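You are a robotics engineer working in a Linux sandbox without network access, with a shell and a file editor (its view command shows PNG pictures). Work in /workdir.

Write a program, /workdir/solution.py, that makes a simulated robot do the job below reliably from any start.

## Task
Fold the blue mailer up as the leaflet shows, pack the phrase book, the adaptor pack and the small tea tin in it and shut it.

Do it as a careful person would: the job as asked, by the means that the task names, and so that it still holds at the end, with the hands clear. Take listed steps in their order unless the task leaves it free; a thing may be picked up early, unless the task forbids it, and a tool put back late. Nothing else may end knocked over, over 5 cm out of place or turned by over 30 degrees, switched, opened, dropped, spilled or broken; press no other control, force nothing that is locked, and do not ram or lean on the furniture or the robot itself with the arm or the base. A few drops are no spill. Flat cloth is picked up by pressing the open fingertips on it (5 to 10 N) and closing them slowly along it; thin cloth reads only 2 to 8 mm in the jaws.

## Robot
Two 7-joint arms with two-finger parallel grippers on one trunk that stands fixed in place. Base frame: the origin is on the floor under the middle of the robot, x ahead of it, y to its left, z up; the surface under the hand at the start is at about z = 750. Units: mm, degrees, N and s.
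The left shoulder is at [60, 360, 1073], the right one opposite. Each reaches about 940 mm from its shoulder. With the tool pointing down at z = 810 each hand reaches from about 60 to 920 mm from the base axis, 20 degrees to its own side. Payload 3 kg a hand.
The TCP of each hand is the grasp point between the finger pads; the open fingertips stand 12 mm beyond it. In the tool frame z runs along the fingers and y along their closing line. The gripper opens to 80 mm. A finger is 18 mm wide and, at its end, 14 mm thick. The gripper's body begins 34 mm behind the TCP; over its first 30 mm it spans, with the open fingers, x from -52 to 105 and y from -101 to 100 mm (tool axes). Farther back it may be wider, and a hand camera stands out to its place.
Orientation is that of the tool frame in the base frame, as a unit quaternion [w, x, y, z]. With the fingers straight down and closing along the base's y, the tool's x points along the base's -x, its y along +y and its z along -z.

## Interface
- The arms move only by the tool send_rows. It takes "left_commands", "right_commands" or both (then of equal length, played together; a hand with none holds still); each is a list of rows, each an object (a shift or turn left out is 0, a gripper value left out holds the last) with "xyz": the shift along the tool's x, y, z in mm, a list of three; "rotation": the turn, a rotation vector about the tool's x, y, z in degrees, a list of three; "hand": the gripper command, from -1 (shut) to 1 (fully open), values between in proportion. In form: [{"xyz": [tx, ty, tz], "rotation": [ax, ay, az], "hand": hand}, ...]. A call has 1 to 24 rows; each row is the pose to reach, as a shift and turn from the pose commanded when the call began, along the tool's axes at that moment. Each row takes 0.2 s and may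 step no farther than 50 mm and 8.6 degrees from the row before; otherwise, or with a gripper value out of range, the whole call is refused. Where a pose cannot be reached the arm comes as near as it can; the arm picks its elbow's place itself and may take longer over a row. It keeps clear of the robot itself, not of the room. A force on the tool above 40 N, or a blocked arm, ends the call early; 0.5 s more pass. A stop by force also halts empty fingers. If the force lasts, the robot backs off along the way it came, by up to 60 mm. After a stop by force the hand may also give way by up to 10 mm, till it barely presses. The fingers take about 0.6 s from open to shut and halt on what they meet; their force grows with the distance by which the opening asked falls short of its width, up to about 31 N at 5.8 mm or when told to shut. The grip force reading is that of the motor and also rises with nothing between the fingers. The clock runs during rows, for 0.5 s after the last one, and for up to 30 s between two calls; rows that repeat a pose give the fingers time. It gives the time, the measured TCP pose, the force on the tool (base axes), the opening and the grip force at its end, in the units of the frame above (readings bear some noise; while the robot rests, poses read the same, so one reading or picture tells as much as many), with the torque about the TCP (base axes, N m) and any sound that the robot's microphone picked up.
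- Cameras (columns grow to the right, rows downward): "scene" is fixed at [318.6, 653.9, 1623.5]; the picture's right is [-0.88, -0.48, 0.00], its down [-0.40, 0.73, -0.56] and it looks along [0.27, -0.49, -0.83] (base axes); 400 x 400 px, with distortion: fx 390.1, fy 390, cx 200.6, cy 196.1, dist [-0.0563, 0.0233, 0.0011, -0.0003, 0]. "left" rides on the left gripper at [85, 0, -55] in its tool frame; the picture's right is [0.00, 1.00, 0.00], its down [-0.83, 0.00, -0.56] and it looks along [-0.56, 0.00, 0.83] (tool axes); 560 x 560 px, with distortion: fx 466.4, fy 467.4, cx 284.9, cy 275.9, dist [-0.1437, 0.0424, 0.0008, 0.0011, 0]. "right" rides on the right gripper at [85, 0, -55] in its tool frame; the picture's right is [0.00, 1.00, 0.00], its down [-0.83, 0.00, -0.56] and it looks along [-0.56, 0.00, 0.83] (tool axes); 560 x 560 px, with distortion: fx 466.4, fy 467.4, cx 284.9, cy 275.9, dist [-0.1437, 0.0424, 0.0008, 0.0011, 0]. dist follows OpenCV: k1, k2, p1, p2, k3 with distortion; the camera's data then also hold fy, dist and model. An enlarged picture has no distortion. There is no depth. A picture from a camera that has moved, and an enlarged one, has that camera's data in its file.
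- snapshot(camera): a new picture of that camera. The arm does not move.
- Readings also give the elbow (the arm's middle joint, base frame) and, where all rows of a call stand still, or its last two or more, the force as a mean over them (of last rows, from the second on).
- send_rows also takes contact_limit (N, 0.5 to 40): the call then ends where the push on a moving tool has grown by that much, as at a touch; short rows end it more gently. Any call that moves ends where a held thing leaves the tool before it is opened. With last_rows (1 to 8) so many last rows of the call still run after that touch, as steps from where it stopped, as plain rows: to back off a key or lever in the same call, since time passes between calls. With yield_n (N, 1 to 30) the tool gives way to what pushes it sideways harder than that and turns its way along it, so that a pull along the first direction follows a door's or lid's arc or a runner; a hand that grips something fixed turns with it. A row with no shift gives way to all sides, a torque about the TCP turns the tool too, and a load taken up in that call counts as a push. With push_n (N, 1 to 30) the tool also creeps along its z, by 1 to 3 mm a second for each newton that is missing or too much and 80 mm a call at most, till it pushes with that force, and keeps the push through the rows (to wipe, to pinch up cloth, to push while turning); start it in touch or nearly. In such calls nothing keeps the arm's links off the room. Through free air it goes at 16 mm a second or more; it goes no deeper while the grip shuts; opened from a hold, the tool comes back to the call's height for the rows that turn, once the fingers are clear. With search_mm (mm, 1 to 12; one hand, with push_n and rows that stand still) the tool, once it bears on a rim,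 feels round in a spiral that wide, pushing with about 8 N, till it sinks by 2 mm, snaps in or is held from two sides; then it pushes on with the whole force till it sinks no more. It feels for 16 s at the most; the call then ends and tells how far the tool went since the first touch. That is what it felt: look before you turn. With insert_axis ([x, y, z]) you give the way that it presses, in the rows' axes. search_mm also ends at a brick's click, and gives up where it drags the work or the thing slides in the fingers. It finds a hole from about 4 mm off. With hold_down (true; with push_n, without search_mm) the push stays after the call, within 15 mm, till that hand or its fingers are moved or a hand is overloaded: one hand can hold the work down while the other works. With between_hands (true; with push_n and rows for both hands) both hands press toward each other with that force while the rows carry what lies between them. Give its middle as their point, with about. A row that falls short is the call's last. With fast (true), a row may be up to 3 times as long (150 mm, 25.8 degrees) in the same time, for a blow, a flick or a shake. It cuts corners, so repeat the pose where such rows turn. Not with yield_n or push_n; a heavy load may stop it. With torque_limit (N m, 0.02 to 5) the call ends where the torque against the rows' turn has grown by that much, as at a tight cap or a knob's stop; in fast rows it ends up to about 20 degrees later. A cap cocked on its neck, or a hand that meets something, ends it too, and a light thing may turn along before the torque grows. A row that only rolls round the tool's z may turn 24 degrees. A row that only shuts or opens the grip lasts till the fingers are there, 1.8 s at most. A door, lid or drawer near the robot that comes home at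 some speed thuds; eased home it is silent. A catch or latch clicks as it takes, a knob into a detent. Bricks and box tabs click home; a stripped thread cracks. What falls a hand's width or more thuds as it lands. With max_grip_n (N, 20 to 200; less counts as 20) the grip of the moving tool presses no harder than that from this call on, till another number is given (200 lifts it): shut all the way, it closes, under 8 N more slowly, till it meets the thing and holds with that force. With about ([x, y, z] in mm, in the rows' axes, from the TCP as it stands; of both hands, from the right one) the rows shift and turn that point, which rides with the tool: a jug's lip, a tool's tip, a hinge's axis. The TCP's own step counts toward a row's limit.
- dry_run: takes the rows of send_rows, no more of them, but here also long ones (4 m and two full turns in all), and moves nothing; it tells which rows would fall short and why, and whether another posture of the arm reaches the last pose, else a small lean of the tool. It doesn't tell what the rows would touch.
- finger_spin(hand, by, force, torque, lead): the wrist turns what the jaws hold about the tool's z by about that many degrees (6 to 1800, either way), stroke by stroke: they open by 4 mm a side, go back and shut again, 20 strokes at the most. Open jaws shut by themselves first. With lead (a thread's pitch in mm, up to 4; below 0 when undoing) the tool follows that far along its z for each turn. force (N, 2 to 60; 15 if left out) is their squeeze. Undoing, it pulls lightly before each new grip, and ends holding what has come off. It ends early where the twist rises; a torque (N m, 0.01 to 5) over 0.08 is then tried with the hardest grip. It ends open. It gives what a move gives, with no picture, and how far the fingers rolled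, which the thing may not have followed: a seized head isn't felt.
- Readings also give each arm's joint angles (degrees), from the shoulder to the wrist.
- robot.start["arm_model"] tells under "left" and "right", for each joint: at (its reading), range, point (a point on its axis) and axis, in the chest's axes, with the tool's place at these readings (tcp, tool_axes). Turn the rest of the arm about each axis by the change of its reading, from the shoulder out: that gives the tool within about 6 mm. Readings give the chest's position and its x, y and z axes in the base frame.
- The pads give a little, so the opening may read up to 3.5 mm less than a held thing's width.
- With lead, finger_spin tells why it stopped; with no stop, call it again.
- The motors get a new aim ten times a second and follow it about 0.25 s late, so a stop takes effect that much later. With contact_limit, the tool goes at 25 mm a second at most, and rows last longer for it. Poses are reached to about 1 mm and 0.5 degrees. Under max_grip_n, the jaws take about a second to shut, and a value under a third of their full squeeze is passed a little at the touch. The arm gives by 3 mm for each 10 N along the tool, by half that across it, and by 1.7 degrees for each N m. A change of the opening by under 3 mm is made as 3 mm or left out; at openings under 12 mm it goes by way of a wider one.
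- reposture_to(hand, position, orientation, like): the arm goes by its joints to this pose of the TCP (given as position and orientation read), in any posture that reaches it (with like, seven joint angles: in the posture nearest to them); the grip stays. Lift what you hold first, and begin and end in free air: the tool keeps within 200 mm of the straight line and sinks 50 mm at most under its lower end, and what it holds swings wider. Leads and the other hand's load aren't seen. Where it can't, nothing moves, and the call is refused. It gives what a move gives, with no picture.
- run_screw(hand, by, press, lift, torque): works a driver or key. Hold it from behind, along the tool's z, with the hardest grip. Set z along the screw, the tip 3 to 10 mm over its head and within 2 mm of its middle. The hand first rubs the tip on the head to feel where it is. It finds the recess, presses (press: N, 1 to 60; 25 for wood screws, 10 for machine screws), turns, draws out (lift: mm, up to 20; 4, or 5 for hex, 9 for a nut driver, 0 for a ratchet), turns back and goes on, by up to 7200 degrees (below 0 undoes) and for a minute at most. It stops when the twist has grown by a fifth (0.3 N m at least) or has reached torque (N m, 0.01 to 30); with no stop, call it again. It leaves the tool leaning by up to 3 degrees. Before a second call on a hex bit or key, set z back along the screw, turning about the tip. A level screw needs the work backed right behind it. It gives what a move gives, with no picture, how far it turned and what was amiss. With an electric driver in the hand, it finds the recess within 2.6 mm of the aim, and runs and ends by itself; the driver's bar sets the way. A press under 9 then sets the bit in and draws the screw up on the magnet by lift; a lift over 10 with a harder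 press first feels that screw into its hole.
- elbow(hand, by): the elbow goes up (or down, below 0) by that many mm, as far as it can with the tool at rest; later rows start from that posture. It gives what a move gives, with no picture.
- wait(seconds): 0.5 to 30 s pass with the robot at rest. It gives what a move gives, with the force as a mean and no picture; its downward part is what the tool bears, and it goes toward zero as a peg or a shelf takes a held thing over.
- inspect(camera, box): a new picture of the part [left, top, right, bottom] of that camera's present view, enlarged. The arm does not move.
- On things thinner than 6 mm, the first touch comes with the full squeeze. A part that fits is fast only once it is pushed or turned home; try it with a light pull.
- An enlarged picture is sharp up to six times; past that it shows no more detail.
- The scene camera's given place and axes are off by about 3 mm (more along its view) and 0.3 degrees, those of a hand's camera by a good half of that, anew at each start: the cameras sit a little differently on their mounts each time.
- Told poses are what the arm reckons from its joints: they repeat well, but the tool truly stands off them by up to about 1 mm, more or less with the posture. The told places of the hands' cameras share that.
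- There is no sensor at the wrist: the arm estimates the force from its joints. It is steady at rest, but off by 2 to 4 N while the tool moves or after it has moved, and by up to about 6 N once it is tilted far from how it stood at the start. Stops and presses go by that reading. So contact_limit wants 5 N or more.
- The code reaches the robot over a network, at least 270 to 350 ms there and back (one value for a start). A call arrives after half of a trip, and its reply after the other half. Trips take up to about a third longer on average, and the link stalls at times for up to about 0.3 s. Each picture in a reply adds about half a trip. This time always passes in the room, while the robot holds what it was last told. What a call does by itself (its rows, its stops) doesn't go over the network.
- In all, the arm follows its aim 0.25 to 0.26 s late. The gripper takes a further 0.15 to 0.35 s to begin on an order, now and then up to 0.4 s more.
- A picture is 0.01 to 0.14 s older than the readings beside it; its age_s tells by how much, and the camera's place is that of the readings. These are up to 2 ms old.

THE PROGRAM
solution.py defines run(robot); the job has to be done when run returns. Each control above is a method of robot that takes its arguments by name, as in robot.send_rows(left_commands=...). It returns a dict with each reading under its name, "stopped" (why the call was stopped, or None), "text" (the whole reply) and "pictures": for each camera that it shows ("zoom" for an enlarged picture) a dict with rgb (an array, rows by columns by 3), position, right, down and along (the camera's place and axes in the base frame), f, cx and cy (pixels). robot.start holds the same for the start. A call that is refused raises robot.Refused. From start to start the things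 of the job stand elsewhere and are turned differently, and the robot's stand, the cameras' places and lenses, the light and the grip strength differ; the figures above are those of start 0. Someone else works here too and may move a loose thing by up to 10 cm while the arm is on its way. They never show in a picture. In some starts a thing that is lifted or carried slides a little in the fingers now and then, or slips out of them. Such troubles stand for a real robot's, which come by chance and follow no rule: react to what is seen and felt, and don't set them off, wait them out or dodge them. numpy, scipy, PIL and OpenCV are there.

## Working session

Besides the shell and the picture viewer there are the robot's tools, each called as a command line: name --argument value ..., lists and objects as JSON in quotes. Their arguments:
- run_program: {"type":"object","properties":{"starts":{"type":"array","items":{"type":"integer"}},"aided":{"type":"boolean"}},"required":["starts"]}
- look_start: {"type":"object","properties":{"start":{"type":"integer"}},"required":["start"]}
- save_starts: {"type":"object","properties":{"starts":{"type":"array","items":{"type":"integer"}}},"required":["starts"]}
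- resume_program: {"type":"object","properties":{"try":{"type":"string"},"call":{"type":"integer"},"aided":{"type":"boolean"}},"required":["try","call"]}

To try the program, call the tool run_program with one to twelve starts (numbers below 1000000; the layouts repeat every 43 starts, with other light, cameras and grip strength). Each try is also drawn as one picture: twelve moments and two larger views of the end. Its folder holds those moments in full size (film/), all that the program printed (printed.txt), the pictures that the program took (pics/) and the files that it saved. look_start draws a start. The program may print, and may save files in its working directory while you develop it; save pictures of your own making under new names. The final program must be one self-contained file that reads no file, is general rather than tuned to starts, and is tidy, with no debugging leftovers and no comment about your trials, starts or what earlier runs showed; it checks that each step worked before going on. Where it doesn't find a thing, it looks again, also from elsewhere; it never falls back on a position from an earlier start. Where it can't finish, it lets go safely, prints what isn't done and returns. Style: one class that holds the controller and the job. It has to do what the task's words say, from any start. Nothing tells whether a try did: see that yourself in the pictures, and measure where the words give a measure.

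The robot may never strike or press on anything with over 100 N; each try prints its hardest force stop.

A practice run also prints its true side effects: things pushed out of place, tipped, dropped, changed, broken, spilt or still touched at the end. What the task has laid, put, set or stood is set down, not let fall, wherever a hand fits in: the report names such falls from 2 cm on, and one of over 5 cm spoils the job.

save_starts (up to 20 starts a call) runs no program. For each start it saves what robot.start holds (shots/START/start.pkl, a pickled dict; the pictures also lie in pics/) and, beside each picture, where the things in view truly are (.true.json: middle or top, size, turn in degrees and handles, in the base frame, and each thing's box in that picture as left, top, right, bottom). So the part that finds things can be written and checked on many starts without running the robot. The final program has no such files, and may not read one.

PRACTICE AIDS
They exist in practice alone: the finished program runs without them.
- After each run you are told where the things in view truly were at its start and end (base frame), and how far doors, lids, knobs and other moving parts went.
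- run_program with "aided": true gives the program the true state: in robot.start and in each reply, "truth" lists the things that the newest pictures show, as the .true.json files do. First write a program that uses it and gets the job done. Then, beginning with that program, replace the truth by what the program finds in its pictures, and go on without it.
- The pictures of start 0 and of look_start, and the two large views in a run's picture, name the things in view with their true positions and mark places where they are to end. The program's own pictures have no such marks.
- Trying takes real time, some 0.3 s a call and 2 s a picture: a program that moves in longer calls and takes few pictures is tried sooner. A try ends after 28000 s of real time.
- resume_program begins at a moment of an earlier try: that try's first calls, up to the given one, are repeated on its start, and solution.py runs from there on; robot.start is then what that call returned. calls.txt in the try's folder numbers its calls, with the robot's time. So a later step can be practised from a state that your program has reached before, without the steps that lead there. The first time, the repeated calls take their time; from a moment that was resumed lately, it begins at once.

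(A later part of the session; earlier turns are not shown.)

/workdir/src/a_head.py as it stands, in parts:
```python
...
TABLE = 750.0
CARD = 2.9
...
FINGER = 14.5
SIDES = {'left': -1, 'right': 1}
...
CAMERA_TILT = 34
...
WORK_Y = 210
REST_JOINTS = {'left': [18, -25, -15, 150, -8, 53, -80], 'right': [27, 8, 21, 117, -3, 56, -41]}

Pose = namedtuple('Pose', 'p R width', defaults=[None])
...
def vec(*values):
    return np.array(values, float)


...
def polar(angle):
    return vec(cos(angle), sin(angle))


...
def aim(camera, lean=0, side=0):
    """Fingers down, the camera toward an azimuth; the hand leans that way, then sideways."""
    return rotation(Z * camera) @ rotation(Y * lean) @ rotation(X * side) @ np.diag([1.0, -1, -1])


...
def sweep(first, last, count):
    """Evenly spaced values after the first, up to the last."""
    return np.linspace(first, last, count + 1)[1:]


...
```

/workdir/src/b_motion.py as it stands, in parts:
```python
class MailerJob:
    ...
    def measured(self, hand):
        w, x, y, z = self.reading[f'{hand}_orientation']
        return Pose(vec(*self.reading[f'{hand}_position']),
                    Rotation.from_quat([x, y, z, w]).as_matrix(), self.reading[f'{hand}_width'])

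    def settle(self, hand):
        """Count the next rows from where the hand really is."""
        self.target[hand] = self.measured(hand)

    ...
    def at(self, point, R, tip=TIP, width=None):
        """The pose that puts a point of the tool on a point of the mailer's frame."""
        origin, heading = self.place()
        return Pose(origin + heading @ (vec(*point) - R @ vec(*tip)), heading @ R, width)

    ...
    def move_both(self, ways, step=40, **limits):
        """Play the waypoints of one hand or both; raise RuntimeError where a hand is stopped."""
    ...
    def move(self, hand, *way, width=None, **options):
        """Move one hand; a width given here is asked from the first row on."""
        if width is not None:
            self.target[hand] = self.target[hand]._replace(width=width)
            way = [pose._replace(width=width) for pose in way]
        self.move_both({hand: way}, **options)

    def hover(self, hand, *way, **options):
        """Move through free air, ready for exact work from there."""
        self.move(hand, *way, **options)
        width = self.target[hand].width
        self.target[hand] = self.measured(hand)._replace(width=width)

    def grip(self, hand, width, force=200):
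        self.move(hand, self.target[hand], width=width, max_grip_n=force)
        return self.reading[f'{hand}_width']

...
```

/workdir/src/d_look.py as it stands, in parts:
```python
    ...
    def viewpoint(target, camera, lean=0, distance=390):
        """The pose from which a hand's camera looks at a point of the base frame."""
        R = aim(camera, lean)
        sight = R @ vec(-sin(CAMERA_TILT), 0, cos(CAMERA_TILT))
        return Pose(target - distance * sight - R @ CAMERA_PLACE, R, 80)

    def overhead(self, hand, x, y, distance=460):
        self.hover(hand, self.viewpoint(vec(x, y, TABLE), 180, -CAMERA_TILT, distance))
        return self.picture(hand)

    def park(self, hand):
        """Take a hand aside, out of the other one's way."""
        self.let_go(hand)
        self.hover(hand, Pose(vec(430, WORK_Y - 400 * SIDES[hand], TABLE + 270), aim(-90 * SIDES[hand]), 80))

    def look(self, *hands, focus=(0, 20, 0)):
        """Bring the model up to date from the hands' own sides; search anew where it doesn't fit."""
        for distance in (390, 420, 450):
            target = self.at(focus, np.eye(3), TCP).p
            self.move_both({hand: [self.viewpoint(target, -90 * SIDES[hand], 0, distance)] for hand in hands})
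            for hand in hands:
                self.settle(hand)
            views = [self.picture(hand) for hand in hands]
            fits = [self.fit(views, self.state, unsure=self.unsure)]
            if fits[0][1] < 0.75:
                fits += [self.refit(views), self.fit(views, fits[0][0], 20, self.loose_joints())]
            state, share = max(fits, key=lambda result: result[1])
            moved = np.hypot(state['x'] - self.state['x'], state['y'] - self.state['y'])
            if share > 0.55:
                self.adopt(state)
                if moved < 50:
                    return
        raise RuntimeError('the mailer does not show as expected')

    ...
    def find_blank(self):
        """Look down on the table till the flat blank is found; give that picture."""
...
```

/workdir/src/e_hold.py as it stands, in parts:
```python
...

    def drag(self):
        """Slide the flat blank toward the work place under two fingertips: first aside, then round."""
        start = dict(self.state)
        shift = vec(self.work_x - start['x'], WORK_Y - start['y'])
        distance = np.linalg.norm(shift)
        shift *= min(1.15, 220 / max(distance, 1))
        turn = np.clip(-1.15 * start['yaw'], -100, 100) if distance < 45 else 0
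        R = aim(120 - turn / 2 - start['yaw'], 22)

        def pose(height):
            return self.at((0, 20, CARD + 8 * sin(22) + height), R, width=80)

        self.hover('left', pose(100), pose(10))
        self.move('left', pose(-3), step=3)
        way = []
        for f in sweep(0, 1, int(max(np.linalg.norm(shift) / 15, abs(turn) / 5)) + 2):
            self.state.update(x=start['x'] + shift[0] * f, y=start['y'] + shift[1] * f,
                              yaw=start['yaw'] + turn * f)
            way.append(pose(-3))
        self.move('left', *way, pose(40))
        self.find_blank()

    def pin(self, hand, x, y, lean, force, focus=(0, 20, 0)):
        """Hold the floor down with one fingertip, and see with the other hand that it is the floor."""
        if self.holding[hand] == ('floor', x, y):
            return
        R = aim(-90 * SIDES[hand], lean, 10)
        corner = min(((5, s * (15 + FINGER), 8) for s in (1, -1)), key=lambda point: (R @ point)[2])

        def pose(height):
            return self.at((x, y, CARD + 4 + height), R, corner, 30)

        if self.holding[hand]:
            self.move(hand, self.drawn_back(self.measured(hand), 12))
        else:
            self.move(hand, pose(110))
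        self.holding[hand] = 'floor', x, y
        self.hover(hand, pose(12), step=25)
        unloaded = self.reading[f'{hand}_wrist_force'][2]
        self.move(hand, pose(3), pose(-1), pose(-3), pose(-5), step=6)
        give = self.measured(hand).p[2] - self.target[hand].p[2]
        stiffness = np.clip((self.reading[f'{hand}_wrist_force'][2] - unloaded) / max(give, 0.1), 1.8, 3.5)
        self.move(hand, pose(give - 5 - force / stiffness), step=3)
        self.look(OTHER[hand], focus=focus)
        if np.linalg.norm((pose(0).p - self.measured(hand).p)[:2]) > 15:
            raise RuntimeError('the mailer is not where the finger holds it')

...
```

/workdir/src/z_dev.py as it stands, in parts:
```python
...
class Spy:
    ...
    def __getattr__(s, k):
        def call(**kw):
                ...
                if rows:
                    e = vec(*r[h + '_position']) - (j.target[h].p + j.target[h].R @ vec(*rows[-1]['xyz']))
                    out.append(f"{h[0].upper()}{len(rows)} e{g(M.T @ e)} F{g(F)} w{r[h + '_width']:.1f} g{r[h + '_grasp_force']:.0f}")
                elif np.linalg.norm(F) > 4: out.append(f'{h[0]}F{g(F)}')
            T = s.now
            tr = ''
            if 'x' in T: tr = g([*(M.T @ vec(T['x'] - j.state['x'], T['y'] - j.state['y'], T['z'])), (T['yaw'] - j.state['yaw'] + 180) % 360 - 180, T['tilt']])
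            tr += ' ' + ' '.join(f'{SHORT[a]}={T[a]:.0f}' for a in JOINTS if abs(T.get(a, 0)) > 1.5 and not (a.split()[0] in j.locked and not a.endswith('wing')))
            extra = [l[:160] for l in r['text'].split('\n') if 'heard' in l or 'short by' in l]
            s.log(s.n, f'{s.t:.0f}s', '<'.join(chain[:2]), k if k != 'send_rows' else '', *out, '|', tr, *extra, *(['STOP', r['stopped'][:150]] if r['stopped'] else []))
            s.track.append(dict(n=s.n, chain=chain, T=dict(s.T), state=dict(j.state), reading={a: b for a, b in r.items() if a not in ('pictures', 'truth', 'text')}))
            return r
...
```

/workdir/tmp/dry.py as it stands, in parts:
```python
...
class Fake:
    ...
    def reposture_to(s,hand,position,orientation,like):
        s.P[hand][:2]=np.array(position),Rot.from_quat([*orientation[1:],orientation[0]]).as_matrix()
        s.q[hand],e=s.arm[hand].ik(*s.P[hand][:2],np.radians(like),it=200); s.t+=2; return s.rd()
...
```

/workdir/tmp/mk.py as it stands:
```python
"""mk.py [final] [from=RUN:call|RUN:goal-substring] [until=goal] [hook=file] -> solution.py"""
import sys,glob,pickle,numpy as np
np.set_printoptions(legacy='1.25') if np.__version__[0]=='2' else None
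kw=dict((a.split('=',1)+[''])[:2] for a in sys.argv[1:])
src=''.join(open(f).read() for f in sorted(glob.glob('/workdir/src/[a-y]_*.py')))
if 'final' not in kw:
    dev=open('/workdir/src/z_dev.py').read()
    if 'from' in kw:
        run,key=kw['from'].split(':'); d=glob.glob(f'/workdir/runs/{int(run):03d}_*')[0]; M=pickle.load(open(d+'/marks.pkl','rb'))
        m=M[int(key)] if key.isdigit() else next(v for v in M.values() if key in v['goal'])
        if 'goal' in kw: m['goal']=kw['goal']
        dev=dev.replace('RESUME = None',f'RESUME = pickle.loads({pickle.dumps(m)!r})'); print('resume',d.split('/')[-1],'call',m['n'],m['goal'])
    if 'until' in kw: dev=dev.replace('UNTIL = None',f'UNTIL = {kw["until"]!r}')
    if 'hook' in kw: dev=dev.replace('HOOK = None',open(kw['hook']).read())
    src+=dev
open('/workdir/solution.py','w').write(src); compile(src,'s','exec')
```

run_program --starts '[0,3,18,27]' --aided true

```text
start 0: the program ran to its end; ended at 196 s after 81 calls; force stops 3, the hardest at 40 N; side effects: none; picture: runs/072_start0/film.png
truly, at the start (base frame, mm): blue mailer middle [520.0, 200.0, 751.0], turned -53.0 degrees; phrase book middle [525.0, -335.0, 762.0], turned -173.0 degrees; blue mailer inside top [523.0, 203.0, 753.0], turned -53.0 degrees; adaptor pack middle [518.0, -240.0, 763.0], turned 180.0 degrees; small tea tin middle [513.0, -158.0, 762.0], turned -176.0 degrees; gift tray middle [520.0, -258.0, 754.0], turned -176.0 degrees; blue mailer back wall middle [588.0, 252.0, 751.0], turned to -0.0 degrees (shut 90.0, open 0.0); blue mailer left back ear middle [518.0, 343.0, 751.0], turned to 0.0 degrees (shut 90.0, open 0.0); blue mailer lid middle [656.0, 302.0, 751.0], turned to -0.0 degrees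 (shut 90.0, open 0.0); blue mailer right back ear middle [656.0, 159.0, 751.0], turned to 0.0 degrees (shut 90.0, open 0.0); blue mailer left outer wall middle [446.0, 298.0, 751.0], turned to -0.0 degrees (shut 90.0, open 0.0); blue mailer right outer wall middle [593.0, 102.0, 751.0], turned to -0.0 degrees (shut 90.0, open 0.0); blue mailer front wall middle [452.0, 149.0, 751.0], turned to 0.0 degrees (shut 90.0, open 0.0); blue mailer left lid wing middle [594.0, 385.0, 751.0], turned to 0.0 degrees (shut 90.0, open 0.0); blue mailer left wall top middle [427.0, 324.0, 751.0], turned to 0.0 degrees (shut 90.0, open 0.0); blue mailer right lid wing middle [718.0, 220.0, 751.0], turned to 0.0 degrees (shut 90.0, open 0.0)
truly, at the end (base frame, mm): blue mailer middle [454.0, 213.0, 751.0], turned -24.0 degrees; phrase book middle [525.0, -335.0, 762.0], turned -173.0 degrees; blue mailer inside top [455.0, 217.0, 753.0], turned -24.0 degrees; adaptor pack middle [518.0, -240.0, 763.0], turned 180.0 degrees; small tea tin middle [513.0, -158.0, 762.0], turned -176.0 degrees; gift tray middle [520.0, -258.0, 754.0], turned -176.0 degrees; blue mailer left lid wing middle [429.0, 411.0, 752.0], turned to 0.0 degrees (shut 90.0, open 0.0); blue mailer tuck flap middle [556.0, 441.0, 752.0], turned to 0.0 degrees (shut 90.0, open 0.0); blue mailer lid middle [523.0, 368.0, 752.0], turned to 0.0 degrees (shut 90.0, open 0.0); blue mailer left back ear middle [383.0, 337.0, 752.0], turned to 0.0 degrees (shut 90.0, open 0.0); blue mailer right front ear middle [524.0, 89.0, 752.0], turned to 0.0 degrees (shut 90.0, open 0.0); blue mailer back wall middle [489.0, 291.0, 751.0], turned to -0.0 degrees (shut 90.0, open 0.0); blue mailer front wall middle [418.0, 136.0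, 752.0], turned to 0.0 degrees (shut 90.0, open 0.0); blue mailer right lid wing middle [618.0, 326.0, 752.0], turned to 0.0 degrees (shut 90.0, open 0.0); blue mailer left inner wall middle [283.0, 290.0, 752.0], turned to -0.0 degrees (shut 90.0, open 0.0); blue mailer left wall top middle [312.0, 277.0, 752.0], turned to -0.0 degrees (shut 90.0, open 0.0)
truly, parts that move: blue mailer back wall turns from 90 (shut) to 0 (open) degrees: -0 at the start, -0 to -0 on the way, -0 at the end; blue mailer left back ear turns from 90 (shut) to 0 (open) degrees: 0 at the start, 0 to 0 on the way, 0 at the end; blue mailer lid turns from 90 (shut) to 0 (open) degrees: -0 at the start, -0 to -0 on the way, 0 at the end; blue mailer right back ear turns from 90 (shut) to 0 (open) degrees: 0 at the start, 0 to 0 on the way, 0 at the end; blue mailer left outer wall turns from 90 (shut) to 0 (open) degrees: -0 at the start, -0 to -0 on the way, 0 at the end; blue mailer right outer wall turns from 90 (shut) to 0 (open) degrees: -0 at the start, -0 to -0 on the way, 0 at the end; blue mailer front wall turns from 90 (shut) to 0 (open) degrees: 0 at the start, 0 to 0 on the way, 0 at the end; blue mailer left lid wing turns from 90 (shut) to 0 (open) degrees: 0 at the start, 0 to 0 on the way, 0 at the end
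bring the blank to the work place: stopped in row 8 (left hand): the force on the tool passed its limit at 40 N (the readings are from after the stop); the commanded pose is now the measured one
bring the blank to the work place: stopped in row 3 (left hand): the force on the tool passed its limit at 40 N (the readings are from after the stop); the commanded pose is now the measured one
bring the blank to the work place: stopped in row 8 (left hand): the force on the tool passed its limit at 40 N (the readings are from after the stop); the commanded pose is now the measured one
Not done: could not bring the blank to the work place, nor do what follows it.
calls 81 time 195.4

start 3: the program ran to its end; ended at 167 s after 69 calls; force stops 1, the hardest at 40 N; side effects: none; picture: runs/072_start3/film.png
truly, at the start (base frame, mm): blue mailer middle [530.0, 103.0, 751.0], turned -24.0 degrees; phrase book middle [611.0, -318.0, 762.0], turned -174.0 degrees; blue mailer inside top [532.0, 107.0, 753.0], turned -24.0 degrees; adaptor pack middle [606.0, -222.0, 763.0], turned 179.0 degrees; small tea tin middle [602.0, -140.0, 762.0], turned -177.0 degrees; blue mailer back wall middle [564.0, 182.0, 751.0], turned to -0.0 degrees (shut 90.0, open 0.0); blue mailer lid middle [598.0, 259.0, 751.0], turned to -0.0 degrees (shut 90.0, open 0.0); blue mailer right lid wing middle [693.0, 218.0, 751.0], turned to 0.0 degrees (shut 90.0, open 0.0); blue mailer right back ear middle [669.0, 134.0, 751.0], turned to 0.0 degrees (shut 90.0, open 0.0); blue mailer tuck flap middle [630.0, 332.0, 751.0], turned to -0.0 degrees (shut 90.0, open 0.0); blue mailer left lid wing middle [504.0, 301.0, 751.0], turned to 0.0 degrees (shut 90.0, open 0.0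); blue mailer right outer wall middle [642.0, 54.0, 751.0], turned to -0.0 degrees (shut 90.0, open 0.0); blue mailer left back ear middle [459.0, 226.0, 751.0], turned to 0.0 degrees (shut 90.0, open 0.0); blue mailer right wall top middle [672.0, 41.0, 751.0], turned to 0.0 degrees (shut 90.0, open 0.0); blue mailer right inner wall middle [701.0, 29.0, 751.0], turned to 0.0 degrees (shut 90.0, open 0.0); blue mailer left outer wall middle [418.0, 152.0, 751.0], turned to -0.0 degrees (shut 90.0, open 0.0)
truly, at the end (base frame, mm): blue mailer middle [458.0, 213.0, 751.0], turned -8.0 degrees; phrase book middle [611.0, -318.0, 762.0], turned -174.0 degrees; blue mailer inside top [459.0, 217.0, 753.0], turned -8.0 degrees; adaptor pack middle [606.0, -222.0, 763.0], turned 179.0 degrees; small tea tin middle [602.0, -140.0, 762.0], turned -177.0 degrees; blue mailer tuck flap middle [494.0, 460.0, 752.0], turned to 0.0 degrees (shut 90.0, open 0.0); gift tray middle [607.0, -240.0, 754.0], turned -177.0 degrees; blue mailer left lid wing middle [381.0, 396.0, 752.0], turned to 0.0 degrees (shut 90.0, open 0.0); blue mailer lid middle [483.0, 380.0, 751.0], turned to 0.0 degrees (shut 90.0, open 0.0); blue mailer right lid wing middle [585.0, 366.0, 752.0], turned to 0.0 degrees (shut 90.0, open 0.0); blue mailer left back ear middle [357.0, 313.0, 752.0], turned to 0.1 degrees (shut 90.0, open 0.0); blue mailer back wall middle [471.0, 297.0, 751.0], turned to -0.0 degrees (shut 90.0, open 0.0); blue mailer front wall middle [446.0, 128.0, 752.0], turned to 0.1 degrees (shut 90.0, open 0.0); blue mailer right front ear middle [559.0, 113.0, 752.0], turned to 0.0 degrees (shut 90.0, open 0.0); blue mailer left front ear middle [332.0, 146.0, 752.0], turned to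 0.0 degrees (shut 90.0, open 0.0)
truly, parts that move: blue mailer back wall turns from 90 (shut) to 0 (open) degrees: -0 at the start, -0 to -0 on the way, -0 at the end; blue mailer lid turns from 90 (shut) to 0 (open) degrees: -0 at the start, -0 to -0 on the way, 0 at the end; blue mailer right lid wing turns from 90 (shut) to 0 (open) degrees: 0 at the start, 0 to 0 on the way, 0 at the end; blue mailer right back ear turns from 90 (shut) to 0 (open) degrees: 0 at the start, 0 to 0.1 on the way, 0.1 at the end; blue mailer tuck flap turns from 90 (shut) to 0 (open) degrees: -0 at the start, -0 to -0 on the way, 0 at the end; blue mailer left lid wing turns from 90 (shut) to 0 (open) degrees: 0 at the start, 0 to 0 on the way, 0 at the end; blue mailer right outer wall turns from 90 (shut) to 0 (open) degrees: -0 at the start, -0 to -0 on the way, 0 at the end; blue mailer left back ear turns from 90 (shut) to 0 (open) degrees: 0 at the start, 0 to 0.1 on the way, 0.1 at the end
bring the blank to the work place: stopped in row 5 (left hand): the force on the tool passed its limit at 40 N (the readings are from after the stop); the commanded pose is now the measured one
Not done: could not bring the blank to the work place, nor do what follows it.
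calls 69 time 167.0

start 18: the program ran to its end; ended at 73 s after 35 calls; force stops 0; side effects: none; picture: runs/072_start18/film.png
truly, at the start (base frame, mm): blue mailer middle [481.0, 73.0, 751.0], turned 8.0 degrees; phrase book middle [441.0, -316.0, 762.0], turned 159.0 degrees; blue mailer inside top [480.0, 77.0, 753.0], turned 8.0 degrees; adaptor pack middle [480.0, -229.0, 763.0], turned 152.0 degrees; small tea tin middle [514.0, -154.0, 762.0], turned 156.0 degrees; gift tray middle [473.0, -245.0, 754.0], turned 156.0 degrees; blue mailer right back ear middle [583.0, 173.0, 751.0], turned to 0.0 degrees (shut 90.0, open 0.0); blue mailer back wall middle [469.0, 158.0, 751.0], turned to -0.0 degrees (shut 90.0, open 0.0); blue mailer right outer wall middle [602.0, 90.0, 751.0], turned to -0.0 degrees (shut 90.0, open 0.0); blue mailer right lid wing middle [559.0, 256.0, 751.0], turned to 0.0 degrees (shut 90.0, open 0.0); blue mailer right wall top middle [634.0, 95.0, 751.0], turned to 0.0 degrees (shut 90.0, open 0.0); blue mailer lid middle [457.0, 241.0, 751.0], turned to -0.0 degrees (shut 90.0, open 0.0); blue mailer right inner wall middle [666.0, 100.0, 751.0], turned to 0.0 degrees (shut 90.0, open 0.0); blue mailer right front ear middle [607.0, 6.0, 751.0], turned to -0.0 degrees (shut 90.0, open 0.0); blue mailer front wall middle [493.0, -12.0, 751.0], turned to 0.0 degrees (shut 90.0, open 0.0); leaflet middle [818.0, 230.0, 883.0], turned -90.0 degrees
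truly, at the end (base frame, mm): blue mailer middle [433.0, 210.0, 752.0], turned 5.0 degrees; phrase book middle [441.0, -316.0, 762.0], turned 159.0 degrees; blue mailer inside top [432.0, 214.0, 753.0], turned 5.0 degrees; adaptor pack middle [480.0, -229.0, 763.0], turned 152.0 degrees; small tea tin middle [514.0, -154.0, 762.0], turned 156.0 degrees; blue mailer front wall middle [441.0, 125.0, 752.0], turned to 0.0 degrees (shut 90.0, open 0.0); blue mailer left front ear middle [326.0, 115.0, 752.0], turned to 0.0 degrees (shut 90.0, open 0.0); blue mailer right front ear middle [555.0, 137.0, 752.0], turned to 0.0 degrees (shut 90.0, open 0.0); blue mailer left outer wall middle [311.0, 198.0, 752.0], turned to 0.0 degrees (shut 90.0, open 0.0); blue mailer right outer wall middle [555.0, 221.0, 752.0], turned to 0.0 degrees (shut 90.0, open 0.0); blue mailer tuck flap middle [409.0, 458.0, 752.0], turned to 0.0 degrees (shut 90.0, open 0.0); blue mailer left wall top middle [278.0, 195.0, 752.0], turned to -0.0 degrees (shut 90.0, open 0.0); blue mailer back wall middle [425.0, 295.0, 752.0], turned to -0.0 degrees (shut 90.0, open 0.0); blue mailer right wall top middle [587.0, 224.0, 752.0], turned to -0.0 degrees (shut 90.0, open 0.0); blue mailer left inner wall middle [247.0, 192.0, 752.0], turned to -0.0 degrees (shut 90.0, open 0.0); blue mailer left back ear middle [310.0, 283.0, 752.0], turned to 0.1 degrees (shut 90.0, open 0.0)
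truly, parts that move: blue mailer right back ear turns from 90 (shut) to 0 (open) degrees: 0 at the start, 0 to 0.1 on the way, 0.1 at the end; blue mailer back wall turns from 90 (shut) to 0 (open) degrees: -0 at the start, -0 to -0 on the way, -0 at the end; blue mailer right outer wall turns from 90 (shut) to 0 (open) degrees: -0 at the start, -0 to -0 on the way, 0 at the end; blue mailer right lid wing turns from 90 (shut) to 0 (open) degrees: 0 at the start, 0 to 0 on the way, 0 at the end; blue mailer right wall top turns from 90 (shut) to 0 (open) degrees: 0 at the start, 0 to 0 on the way, -0 at the end; blue mailer lid turns from 90 (shut) to 0 (open) degrees: -0 at the start, -0 to -0 on the way, -0 at the end; blue mailer right inner wall turns from 90 (shut) to 0 (open) degrees: 0 at the start, 0 to 0 on the way, -0 at the end; blue mailer right front ear turns from 90 (shut) to 0 (open) degrees: -0 at the start, -0 to -0 on the way, 0 at the end
calls 35 time 72.6

start 27: the program ran to its end; ended at 155 s after 82 calls; force stops 0; side effects: none; picture: runs/072_start27/film.png
truly, at the start (base frame, mm): blue mailer middle [538.0, -7.0, 751.0], turned -91.0 degrees; phrase book middle [520.0, -345.0, 762.0], turned 121.0 degrees; blue mailer inside top [542.0, -7.0, 753.0], turned -91.0 degrees; adaptor pack middle [604.0, -299.0, 763.0], turned 114.0 degrees; small tea tin middle [676.0, -260.0, 762.0], turned 118.0 degrees; gift tray middle [589.0, -308.0, 754.0], turned 118.0 degrees; blue mailer right inner wall middle [533.0, -194.0, 751.0], turned to 0.0 degrees (shut 90.0, open 0.0); blue mailer left outer wall middle [541.0, 115.0, 751.0], turned to -0.0 degrees (shut 90.0, open 0.0); blue mailer right wall top middle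 [534.0, -162.0, 751.0], turned to 0.0 degrees (shut 90.0, open 0.0); blue mailer left back ear middle [625.0, 105.0, 751.0], turned to 0.0 degrees (shut 90.0, open 0.0); blue mailer left wall top middle [541.0, 147.0, 751.0], turned to 0.0 degrees (shut 90.0, open 0.0); blue mailer left inner wall middle [542.0, 179.0, 751.0], turned to 0.0 degrees (shut 90.0, open 0.0); blue mailer right front ear middle [451.0, -120.0, 751.0], turned to -0.0 degrees (shut 90.0, open 0.0); blue mailer left front ear middle [456.0, 110.0, 751.0], turned to -0.0 degrees (shut 90.0, open 0.0); blue mailer right outer wall middle [535.0, -130.0, 751.0], turned to -0.0 degrees (shut 90.0, open 0.0); blue mailer back wall middle [623.0, -10.0, 751.0], turned to -0.0 degrees (shut 90.0, open 0.0)
truly, at the end (base frame, mm): blue mailer middle [441.0, 223.0, 752.0], turned -67.0 degrees; phrase book middle [520.0, -345.0, 762.0], turned 121.0 degrees; blue mailer inside top [444.0, 225.0, 753.0], turned -67.0 degrees; adaptor pack middle [604.0, -299.0, 763.0], turned 114.0 degrees; small tea tin middle [676.0, -260.0, 762.0], turned 118.0 degrees; blue mailer back wall middle [520.0, 257.0, 752.0], turned to 0.0 degrees (shut 90.0, open 0.0); blue mailer front wall middle [362.0, 190.0, 752.0], turned to 0.0 degrees (shut 90.0, open 0.0); blue mailer left outer wall middle [393.0, 336.0, 752.0], turned to 0.0 degrees (shut 90.0, open 0.0); blue mailer right outer wall middle [489.0, 110.0, 752.0], turned to 0.0 degrees (shut 90.0, open 0.0); blue mailer left back ear middle [473.0, 362.0, 752.0], turned to 0.0 degrees (shut 90.0, open 0.0); blue mailer right back ear middle [563.0, 150.0, 752.0], turned to 0.0 degrees (shut 90.0, open 0.0); blue mailer lid middle [597.0, 289.0, 752.0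], turned to -0.0 degrees (shut 90.0, open 0.0); blue mailer left wall top middle [380.0, 365.0, 752.0], turned to 0.0 degrees (shut 90.0, open 0.0); blue mailer left front ear middle [318.0, 296.0, 752.0], turned to 0.0 degrees (shut 90.0, open 0.0); blue mailer right front ear middle [408.0, 84.0, 752.0], turned to 0.0 degrees (shut 90.0, open 0.0); blue mailer right wall top middle [501.0, 81.0, 752.0], turned to 0.0 degrees (shut 90.0, open 0.0)
truly, parts that move: blue mailer right inner wall turns from 90 (shut) to 0 (open) degrees: 0 at the start, 0 to 0 on the way, 0 at the end; blue mailer left outer wall turns from 90 (shut) to 0 (open) degrees: -0 at the start, -0 to -0 on the way, 0 at the end; blue mailer right wall top turns from 90 (shut) to 0 (open) degrees: 0 at the start, 0 to 0 on the way, 0 at the end; blue mailer left back ear turns from 90 (shut) to 0 (open) degrees: 0 at the start, 0 to 0 on the way, 0 at the end; blue mailer left wall top turns from 90 (shut) to 0 (open) degrees: 0 at the start, 0 to 0 on the way, 0 at the end; blue mailer left inner wall turns from 90 (shut) to 0 (open) degrees: 0 at the start, 0 to 0 on the way, 0 at the end; blue mailer right front ear turns from 90 (shut) to 0 (open) degrees: -0 at the start, -0 to -0 on the way, 0 at the end; blue mailer left front ear turns from 90 (shut) to 0 (open) degrees: -0 at the start, -0 to -0 on the way, 0 at the end
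bring the blank to the work place: a pose is out of reach
bring the blank to the work place: a pose is out of reach
bring the blank to the work place: a pose is out of reach
bring the blank to the work place: a pose is out of reach
bring the blank to the work place: a pose is out of reach
bring the blank to the work place: a pose is out of reach
bring the blank to the work place: a pose is out of reach
Not done: could not bring the blank to the work place, nor do what follows it.
calls 82 time 154.8
```

```bash
cd /workdir; cut -c1-150 runs/072_start0/dev.txt | grep -v "park\|overhead" | head -60; echo; cut -c1-170 runs/072_start27/dev.txt | sed -n 18,36p; grep FIT runs/072_start18/dev.txt
```

```text
## find the blank after call 0 7,-6,6,124,1,62,12 8,-17,8,148,3,48,13
   FIT 3 l share 0.99 -0.4,-1.1,-0.2  (0.1s)
   FIT 3 l share 0.99 -0.4,-1.1,-0.2  (0.1s)
## bring the blank to the work place after call 5 7,16,7,86,7,111,15 24,-21,0,149,0,52,-65
6 12s drag:606<step:1267  L14 e1,1,-0 F-1,-1,2 w79.9 g0 | 0,1,0,0,0 
7 14s drag:607<step:1267  L5 e-0,0,3 F-1,-3,11 w79.9 g0 | 0,1,0,0,0 
8 16s drag:613<step:1267  L8 e-1,-0,-1 F-1,-1,1 w79.9 g0 | 18,20,1,0,0 
   FIT 10 l share 0.98 0.4,-0.6,-0.5  (0.1s)
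   FIT 10 l share 0.98 0.4,-0.6,-0.5  (0.1s)
## bring the blank to the work place after call 10 2,5,13,104,8,104,15 24,-21,0,149,0,52,-65
11 25s drag:606<step:1267  L16 e2,-2,-1 F-0,-1,2 w79.9 g0 | -0,1,1,0,0 
12 27s drag:607<step:1267  L5 e1,0,3 F-1,-4,10 w79.8 g0 | -1,1,0,0,0 
13 31s drag:613<step:1267  L16 e1,0,0 F0,-1,1 w79.9 g0 | 3,-7,1,-57,0 
   FIT 15 l share 0.98 0.5,-1.7,-0.0  (0.1s)
   FIT 15 l share 0.98 0.5,-1.7,-0.0  (0.1s)
## bring the blank to the work place after call 15 86,32,-87,100,28,114,-8 24,-21,0,149,0,52,-65
16 41s drag:606<step:1267  L16 e1,-0,-1 F-0,-2,2 w79.9 g0 | -0,2,1,0,0 
17 42s drag:607<step:1267  L5 e0,-0,4 F1,-4,10 w79.9 g0 | -0,2,0,0,0 
18 46s drag:613<step:1267  L15 e1,0,1 F0,-0,2 w79.9 g0 | -9,1,1,-53,0 
   FIT 20 l share 0.98 -0.0,-1.3,-0.2  (0.1s)
   FIT 20 l share 0.98 -0.0,-1.3,-0.2  (0.1s)
## bring the blank to the work place after call 20 139,-11,-120,102,2,104,22 24,-21,0,149,0,52,-65
21 55s drag:606<step:1267  L16 e1,-2,1 F-1,-1,2 w79.9 g0 | 0,1,1,0,0 
22 57s drag:607<step:1267  L5 e-0,-1,3 F-3,-6,15 w79.9 g0 | 0,1,0,0,0 
23 60s drag:613<step:1267  L14 e-0,0,-0 F0,-1,0 w79.9 g0 | -16,7,1,-49,0 
   FIT 25 l share 0.98 0.1,-1.1,0.4  (0.1s)
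   FIT 25 l share 0.98 0.2,-1.1,0.4  (0.1s)
## bring the blank to the work place after call 25 139,-12,-119,102,2,104,22 24,-21,0,149,0,52,-65
26 69s drag:606<step:1267  L16 e1,-2,-1 F-0,-1,1 w79.9 g0 | -0,1,1,-0,0 
27 71s drag:607<step:1267  L5 e1,0,3 F1,-3,10 w79.9 g0 | -0,1,0,-0,0 
28 73s drag:613<step:1267  L13 e2,4,-39 F-1,0,2 w79.9 g0 | -16,9,0,-45,0  STOP stopped in row 8 (left hand): the force on the tool passed its limit at
29 74s let_go:589<back_off:1095  L1 e0,0,0 F-1,0,2 w79.9 g0 | -16,9,0,-45,0 
30 76s let_go:592<back_off:1095  L4 e-0,0,-0 F-1,-1,1 w79.9 g0 | -16,9,1,-45,0 
31 78s back_off:1097  L3 e1,0,-0 F-1,-1,1 w79.9 g0 | -16,9,1,-45,0 
33 82s back_off:1097  R1 e0,-0,-0 F1,-0,0 w79.9 g0 | -16,9,1,-45,0 
   FIT 36 l share 0.98 0.4,-1.9,-0.0  (0.1s)
   FIT 36 l share 0.98 0.4,-1.9,-0.0  (0.1s)
## bring the blank to the work place after call 36 26,7,-12,102,9,105,14 25,-21,0,149,0,52,-65
37 93s drag:606<step:1267  L16 e1,-0,0 F-1,-1,2 w79.9 g0 | -0,2,1,0,0 
38 95s drag:607<step:1267  L5 e0,-1,4 F-2,-2,13 w79.9 g0 | -0,2,0,0,0 
39 98s drag:613<step:1267  L12 e-0,-0,-1 F0,-0,2 w79.9 g0 | -17,8,1,-42,0 
   FIT 41 l share 0.97 -0.3,-1.3,-0.3  (0.1s)
   FIT 41 l share 0.97 -0.3,-1.3,-0.3  (0.1s)
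## bring the blank to the work place after call 41 36,8,-22,101,10,105,12 25,-21,0,149,0,52,-65
42 107s drag:606<step:1267  L15 e-0,-0,-1 F-1,-2,2 w79.9 g0 | 0,1,1,0,0 
43 109s drag:607<step:1267  L5 e0,0,4 F-3,-2,12 w79.9 g0 | 0,1,0,0,0 
44 112s drag:613<step:1267  L12 e0,0,-0 F0,-1,2 w79.9 g0 | -17,6,1,-39,0 
   FIT 46 l share 0.97 -0.1,-1.0,-0.2  (0.1s)
   FIT 46 l share 0.97 -0.1,-1.0,-0.2  (0.1s)
## bring the blank to the work place after call 46 52,8,-40,102,11,105,11 24,-21,0,149,0,52,-65
47 121s drag:606<step:1267  L15 e-2,-3,1 F-1,-0,2 w79.9 g0 | 0,1,1,0,0 
48 123s drag:607<step:1267  L5 e-0,0,3 F-4,-2,13 w79.7 g0 | 0,1,0,0,0 
49 126s drag:613<step:1267  L11 e0,-0,0 F-1,0,1 w79.9 g0 | -16,6,1,-37,0 
   FIT 51 l share 0.98 -0.7,-1.6,-0.1  (0.1s)
   FIT 51 l share 0.98 -0.7,-1.6,-0.1  (0.1s)
## bring the blank to the work place after call 51 68,12,-58,101,14,106,8 25,-21,0,149,0,52,-65
52 134s drag:606<step:1267  L15 e-0,-2,-1 F-0,0,1 w79.9 g0 | 1,2,1,0,0 
53 136s drag:607<step:1267  L5 e1,-0,3 F-2,-3,11 w79.9 g0 | 1,2,0,0,0 
54 139s drag:613<step:1267  L11 e1,0,-0 F-1,-1,2 w79.9 g0 | -16,8,1,-34,0 
   FIT 56 l share 0.98 -0.5,-1.3,-0.2  (0.1s)

14 34s overhead:501<find_blank:537  L11 e1,-2,0 F-1,-1,-0 w80.0 g0 | 23,14,1,-5,0 
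   FIT 15 l share 0.98 0.0,0.9,0.5  (0.1s)
   FIT 15 l share 0.98 0.2,0.9,0.5  (0.1s)
## bring the blank to the work place after call 15 -101,-16,107,102,17,107,3 24,-21,1,149,1,52,-66
16 40s drag:606<step:1267  L18 e-0,-1,-0 F-2,1,-1 w80.0 g0 | -0,-1,1,-1,0 
17 42s drag:607<step:1267  L5 e-2,0,4 F-1,-4,8 w80.0 g0 | -0,0,0,0,0 
18 47s drag:613<step:1267  L24 e-0,1,0 F-0,1,-1 w80.0 g0 | -12,2,1,-93,0 
19 52s overhead:501<find_blank:537  L8 e-1,1,1 F0,2,0 w80.0 g0 | -12,2,1,-93,0 
   FIT 20 l share 0.96 -0.1,-0.3,0.2  (0.1s)
   FIT 20 l share 0.96 -0.1,-0.2,0.2  (0.1s)
## bring the blank to the work place after call 20 -51,18,73,101,-3,104,26 24,-21,1,149,1,52,-66
21 58s drag:606<step:1267  L18 e-1,1,-0 F-2,0,-1 w80.0 g0 | 0,0,1,-0,0 
22 60s drag:607<step:1267  L5 e-0,-0,3 F-4,1,9 w80.0 g0 | 0,0,0,-0,0 
23 66s drag:613<step:1267  L24 e-0,-0,-0 F1,0,-0 w80.0 g0 | -28,20,1,-90,0 
24 68s overhead:501<find_blank:537  L8 e-0,-0,1 F-0,0,0 w80.0 g0 | -28,20,1,-90,0 
   FIT 25 l share 0.94 -0.3,-0.3,-0.4  (0.1s)
   FIT 25 l share 0.94 -0.4,-0.2,-0.4  (0.1s)
## bring the blank to the work place after call 25 39,9,-27,100,11,106,12 24,-21,1,149,1,52,-66
26 74s drag:606<step:1267  L18 e1,0,-0 F-0,1,-0 w80.0 g0 | 0,0,1,0,0 
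   FIT 3 l share 0.98 2.4,-0.8,0.4  (0.1s)
   FIT 3 l share 0.98 2.5,-0.8,0.4  (0.1s)
   FIT 10 l share 0.97 3.0,0.5,0.4  (0.1s)
   FIT 10 l share 0.97 3.0,0.5,0.4  (0.1s)
   FIT 15 l share 0.98 3.5,-0.2,0.1  (0.1s)
   FIT 15 l share 0.98 3.6,-0.2,0.1  (0.1s)
   FIT 20 l share 0.98 3.6,0.5,0.0  (0.1s)
   FIT 20 l share 0.98 3.6,0.5,0.0  (0.1s)
   FIT 25 l share 0.99 2.8,0.3,0.5  (0.1s)
   FIT 25 l share 0.99 2.8,0.3,0.5  (0.1s)
   FIT 35 llrr share 0.97 0.8,-1.1,0.5  (0.4s)
```

```bash
cd /workdir; grep -B3 "short by" runs/072_start27/dev.txt | cut -c1-330 | head -12; python - <<'E'
import pickle
st=pickle.load(open('shots/18/start.pkl','rb'))
for h in('left','right'):
    m=st['arm_model'][h]
    print(h,[(j['range']) for j in m['joints']] if 'joints' in m else m.keys())
E
cat tmp/kin.py
```

```text
31 92s drag:606<step:1267  L18 e2,0,0 F-2,1,-0 w80.0 g0 | 1,0,1,-0,0 
32 94s drag:607<step:1267  L5 e1,1,3 F-0,1,10 w80.0 g0 | 1,0,0,-0,0 
33 99s drag:613<step:1267  L21 e-0,-0,-0 F1,2,-0 w80.0 g0 | -32,21,1,-78,0 
34 102s overhead:501<find_blank:537  L8 e-34,24,-239 F1,1,-1 w80.0 g0 | -32,21,1,-78,0  left hand out of reach, approached as far as the arm can: row 2 (row 2: joint 1, 6 at its end (1 is at the shoulder); short by 6.0 mm and 1.0 degrees)
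35 103s let_go:589<back_off:1095  L1 e-0,-0,0 F1,1,-1 w80.0 g0 | -32,21,1,-78,0 
36 104s let_go:592<back_off:1095  L4 e6,-5,-56 F0,2,-1 w80.0 g0 | -32,21,1,-78,0  left hand out of reach, approached as far as the arm can: row 2 (row 2: joint 1, 6 at its end (1 is at the shoulder); short by 20.0 mm and 1.0 degrees)
37 106s let_go:589<back_off:1095  L1 e0,0,-0 F0,2,-1 w80.0 g0 | -32,21,1,-78,0 
38 107s let_go:592<back_off:1095  L4 e8,-5,-66 F1,2,-1 w80.0 g0 | -32,21,1,-78,0  left hand out of reach, approached as far as the arm can: row 1 (row 1: joint 1, 6 at its end (1 is at the shoulder); short by 9.0 mm and 0.0 degrees)
39 108s back_off:1097  R1 e0,-0,-0 F1,1,-0 w80.0 g0 | -32,21,1,-78,0 
40 109s park:507<back_off:1098  R1 e0,0,0 F1,0,-0 w80.0 g0 | -32,21,1,-78,0 
41 110s overhead:501<find_blank:537  L6 e-40,28,-211 F0,1,-0 w80.0 g0 | -32,21,1,-78,0  left hand out of reach, approached as far as the arm can: row 1 (row 1: joint 1, 6 at its end (1 is at the shoulder); short by 36.0 mm and 8.0 degrees)
42 111s let_go:589<back_off:1095  L1 e-0,0,-0 F0,1,-0 w80.0 g0 | -32,21,1,-78,0 
left dict_keys(['at', 'range', 'point', 'axis', 'slides', 'tcp', 'tool_axes'])
right dict_keys(['at', 'range', 'point', 'axis', 'slides', 'tcp', 'tool_axes'])
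import numpy as np, pickle
from scipy.spatial.transform import Rotation as Rot
def rot(ax,a):
    K=np.array([[0,-ax[2],ax[1]],[ax[2],0,-ax[0]],[-ax[1],ax[0],0]]); return np.eye(3)+np.sin(a)*K+(1-np.cos(a))*K@K
class Arm:
    def __init__(s,start,h):
        m=start['arm_model'][h]; s.q0=np.radians(m['at']); s.lim=np.radians(m['range'])
        C=np.array(start['chest axes']).T; o=np.array(start['chest position'])
        s.pt=np.array(m['point'])@C.T+o; s.ax=np.array(m['axis'])@C.T; s.ax/=np.linalg.norm(s.ax,axis=1)[:,None]
        s.tcp=C@np.array(m['tcp'])+o; s.R=C@np.array(m['tool_axes']).T
    def fk(s,q):
        R=np.eye(3); t=np.zeros(3); P=[];Z=[]
        for i in range(7):
            p=R@s.pt[i]+t; z=R@s.ax[i]; P.append(p); Z.append(z)
            r=rot(z,q[i]-s.q0[i]); R=r@R; t=r@(t-p)+p
        return R@s.tcp+t,R@s.R,np.array(P),np.array(Z)
    def ik(s,p,R,q,it=60,rest=None):
        q=q.copy()
        for _ in range(it):
            t,Q,P,Z=s.fk(q); e=np.r_[(p-t)/300,Rot.from_matrix(R@Q.T).as_rotvec()]
            J=np.r_[np.cross(Z,t-P).T/300,Z.T]; Ji=J.T@np.linalg.inv(J@J.T+1e-3*np.eye(6))
            mid=s.lim.mean(1); half=(s.lim[:,1]-s.lim[:,0])/2; u=(q-mid)/half
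            d=Ji@e+(np.eye(7)-Ji@J)@(-.1*u**7)
            d*=min(1,.3/max(abs(d).max(),1e-9)); q=np.clip(q+d,s.lim[:,0],s.lim[:,1])
            if np.linalg.norm(e)<1e-3: break
        return q,np.linalg.norm(e)*300
```

```bash
cd /workdir; python - <<'E'
p='src/e_hold.py'; s=open(p).read()
a=s.index("    def drag(self):"); b=s.index("        if self.holding[hand]:\n            self.move(hand, self.drawn_back")
s=s[:a]+'''    def on_floor(self, x, y, height, camera, lean):
        """One fingertip at a height over the flat card; the other one stays clear of it."""
        R = aim(camera, lean, 10)
        corner = min(((5, s * (15 + FINGER), 8) for s in (1, -1)), key=lambda point: (R @ point)[2])
        return self.at((x, y, CARD + 4 + height), R, corner, 30)

    def drag(self):
        """Slide the flat blank toward the work place: aside under one fingertip, then round under two."""
        start = dict(self.state)
        shift = vec(self.work_x - start['x'], WORK_Y - start['y'])
        distance = np.linalg.norm(shift)
        if distance > 70:
            turn, spots = 0, {'left': vec(0, 60)}
        else:
            turn = np.clip(-start['yaw'], -70, 70)
            across = polar(90 - start['yaw'] - turn / 2)
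            spots = {hand: vec(0, 10) - 115 * s * across for hand, s in SIDES.items()}

        def poses(*heights):
            return {hand: [self.on_floor(*spot, height, -90 * SIDES[hand] - self.state['yaw'], 15)
                           for height in heights] for hand, spot in spots.items()}

        for hand, way in poses(100, 12).items():
            self.hover(hand, *way)
        self.move_both(poses(3, -1, -4), step=3)
        ways = {hand: [] for hand in spots}
        for f in sweep(0, 1, int(max(distance / 15, abs(turn) / 5)) + 2):
            self.state.update(x=start['x'] + shift[0] * f, y=start['y'] + shift[1] * f,
                              yaw=start['yaw'] + turn * f)
            for hand, way in poses(-4).items():
                ways[hand] += way
        self.move_both({hand: ways[hand] + way for hand, way in poses(-4, 30, 100).items()})
        self.park('right')
        self.find_blank()

    def pin(self, hand, x, y, lean, force, focus=(0, 20, 0)):
        """Hold the floor down with one fingertip, and see with the other hand that it is the floor."""
        if self.holding[hand] == ('floor', x, y):
            return

        def pose(height):
            return self.on_floor(x, y, height, -90 * SIDES[hand], lean)

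'''+s[b:]
open(p,'w').write(s)
p='src/b_motion.py'; s=open(p).read()
s=s.replace('''    def grip(self, hand''','''    def unwind(self, hand):
        """Where the rows have twisted the arm, bring it back to its plain posture with the elbow on top."""
        joints = self.reading[f'{hand}_joint angles']
        if max(abs(joints[2]), abs(joints[4])) > 30:
            p, R, _ = self.measured(hand)
            x, y, _ = p - 230 * R[:, 2] - (60, -360 * SIDES[hand], 0)
            heading = SIDES[hand] * np.degrees(np.arctan2(y, x))
            self.reading = self.robot.reposture_to(
                hand=hand, position=self.reading[f'{hand}_position'], like=[heading, 0, 0, 130, 0, 60, 0],
                orientation=self.reading[f'{hand}_orientation'])
        self.settle(hand)

    def grip(self, hand''')
open(p,'w').write(s)
p='src/a_head.py'; s=open(p).read()
s=s.replace("REST_JOINTS = {'left': [18, -25, -15, 150, -8, 53, -80], 'right': [27, 8, 21, 117, -3, 56, -41]}\n","")
open(p,'w').write(s)
p='src/d_look.py'; s=open(p).read()
s=s.replace('''        self.hover(hand, self.viewpoint(vec(x, y, TABLE), 180, -CAMERA_TILT, distance))
''','''        self.move(hand, self.viewpoint(vec(x, y, TABLE), 180, -CAMERA_TILT, distance))
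        self.unwind(hand)
''').replace('''        self.hover(hand, Pose(vec(430, WORK_Y - 400 * SIDES[hand], TABLE + 270), aim(-90 * SIDES[hand]), 80))
''','''        self.move(hand, Pose(vec(430, WORK_Y - 400 * SIDES[hand], TABLE + 270), aim(-90 * SIDES[hand]), 80))
        self.unwind(hand)
''').replace('''            for hand in hands:
                self.settle(hand)
            views''','''            for hand in hands:
                self.unwind(hand)
            views''')
open(p,'w').write(s)
p='src/z_dev.py'; s=open(p).read()
s=s.replace("""            extra = [""","""            if k in ('reposture_to', 'elbow'): out.append(g(j.reading[kw['hand'] + '_joint angles']) + ' > ' + g(r[kw['hand'] + '_joint angles']))
            extra = [""")
open(p,'w').write(s)
E
python - <<'E'
import pickle
st=pickle.load(open('/workdir/shots/18/start.pkl','rb')); print(st['arm_model']['left']['range'])
E
python tmp/mk.py until="turn the mailer"
```

```text
[[-164.0, 164.0], [-99.0, 99.0], [-164.0, 164.0], [6.0, 174.0], [-164.0, 164.0], [-33.0, 179.0], [-209.0, 119.0]]
```

run_program --starts '[27]' --aided true

```text
start 27: the program ran to its end; ended at 237 s after 112 calls; force stops 0; side effects: none; picture: runs/073_start27/film.png
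truly, at the start (base frame, mm): blue mailer middle [538.0, -7.0, 751.0], turned -91.0 degrees; phrase book middle [520.0, -345.0, 762.0], turned 121.0 degrees; blue mailer inside top [542.0, -7.0, 753.0], turned -91.0 degrees; adaptor pack middle [604.0, -299.0, 763.0], turned 114.0 degrees; small tea tin middle [676.0, -260.0, 762.0], turned 118.0 degrees; gift tray middle [589.0, -308.0, 754.0], turned 118.0 degrees; blue mailer right inner wall middle [533.0, -194.0, 751.0], turned to 0.0 degrees (shut 90.0, open 0.0); blue mailer left outer wall middle [541.0, 115.0, 751.0], turned to -0.0 degrees (shut 90.0, open 0.0); blue mailer right wall top middle [534.0, -162.0, 751.0], turned to 0.0 degrees (shut 90.0, open 0.0); blue mailer left back ear middle [625.0, 105.0, 751.0], turned to 0.0 degrees (shut 90.0, open 0.0); blue mailer left wall top middle [541.0, 147.0, 751.0], turned to 0.0 degrees (shut 90.0, open 0.0); blue mailer left inner wall middle [542.0, 179.0, 751.0], turned to 0.0 degrees (shut 90.0, open 0.0); blue mailer right front ear middle [451.0, -120.0, 751.0], turned to -0.0 degrees (shut 90.0, open 0.0); blue mailer left front ear middle [456.0, 110.0, 751.0], turned to -0.0 degrees (shut 90.0, open 0.0); blue mailer right outer wall middle [535.0, -130.0, 751.0], turned to -0.0 degrees (shut 90.0, open 0.0); blue mailer back wall middle [623.0, -10.0, 751.0], turned to -0.0 degrees (shut 90.0, open 0.0)
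truly, at the end (base frame, mm): blue mailer middle [475.0, 218.0, 752.0], turned -2.0 degrees; phrase book middle [520.0, -345.0, 762.0], turned 121.0 degrees; blue mailer inside top [475.0, 222.0, 753.0], turned -2.0 degrees; adaptor pack middle [604.0, -299.0, 763.0], turned 114.0 degrees; small tea tin middle [676.0, -260.0, 762.0], turned 118.0 degrees; blue mailer tuck flap middle [486.0, 468.0, 752.0], turned to 0.0 degrees (shut 90.0, open 0.0); gift tray middle [589.0, -308.0, 754.0], turned 118.0 degrees; blue mailer left lid wing middle [379.0, 393.0, 752.0], turned to 0.1 degrees (shut 90.0, open 0.0); blue mailer lid middle [482.0, 387.0, 752.0], turned to -0.0 degrees (shut 90.0, open 0.0); blue mailer right lid wing middle [586.0, 384.0, 752.0], turned to 0.1 degrees (shut 90.0, open 0.0); blue mailer back wall middle [479.0, 304.0, 752.0], turned to -0.0 degrees (shut 90.0, open 0.0); blue mailer left back ear middle [364.0, 307.0, 752.0], turned to 0.0 degrees (shut 90.0, open 0.0); blue mailer front wall middle [472.0, 133.0, 752.0], turned to 0.0 degrees (shut 90.0, open 0.0); blue mailer left front ear middle [357.0, 139.0, 752.0], turned to 0.0 degrees (shut 90.0, open 0.0); blue mailer right back ear middle [594.0, 297.0, 752.0], turned to 0.1 degrees (shut 90.0, open 0.0); blue mailer right front ear middle [586.0, 129.0, 752.0], turned to 0.1 degrees (shut 90.0, open 0.0)
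truly, parts that move: blue mailer right inner wall turns from 90 (shut) to 0 (open) degrees: 0 at the start, 0 to 0 on the way, 0 at the end; blue mailer left outer wall turns from 90 (shut) to 0 (open) degrees: -0 at the start, -0 to -0 on the way, 0 at the end; blue mailer right wall top turns from 90 (shut) to 0 (open) degrees: 0 at the start, 0 to 0 on the way, 0 at the end; blue mailer left back ear turns from 90 (shut) to 0 (open) degrees: 0 at the start, 0 to 0 on the way, 0 at the end; blue mailer left wall top turns from 90 (shut) to 0 (open) degrees: 0 at the start, 0 to 0 on the way, -0 at the end; blue mailer left inner wall turns from 90 (shut) to 0 (open) degrees: 0 at the start, 0 to 0 on the way, 0 at the end; blue mailer right front ear turns from 90 (shut) to 0 (open) degrees: -0 at the start, -0 to 0.1 on the way, 0.1 at the end; blue mailer left front ear turns from 90 (shut) to 0 (open) degrees: -0 at the start, -0 to -0 on the way, 0 at the end
lift the front wall: a pose is out of reach
lift the front wall: a pose is out of reach
lift the front wall: a pose is out of reach
lift the front wall: a pose is out of reach
Not done: could not lift the front wall, nor do what follows it.
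calls 112 time 236.4
```

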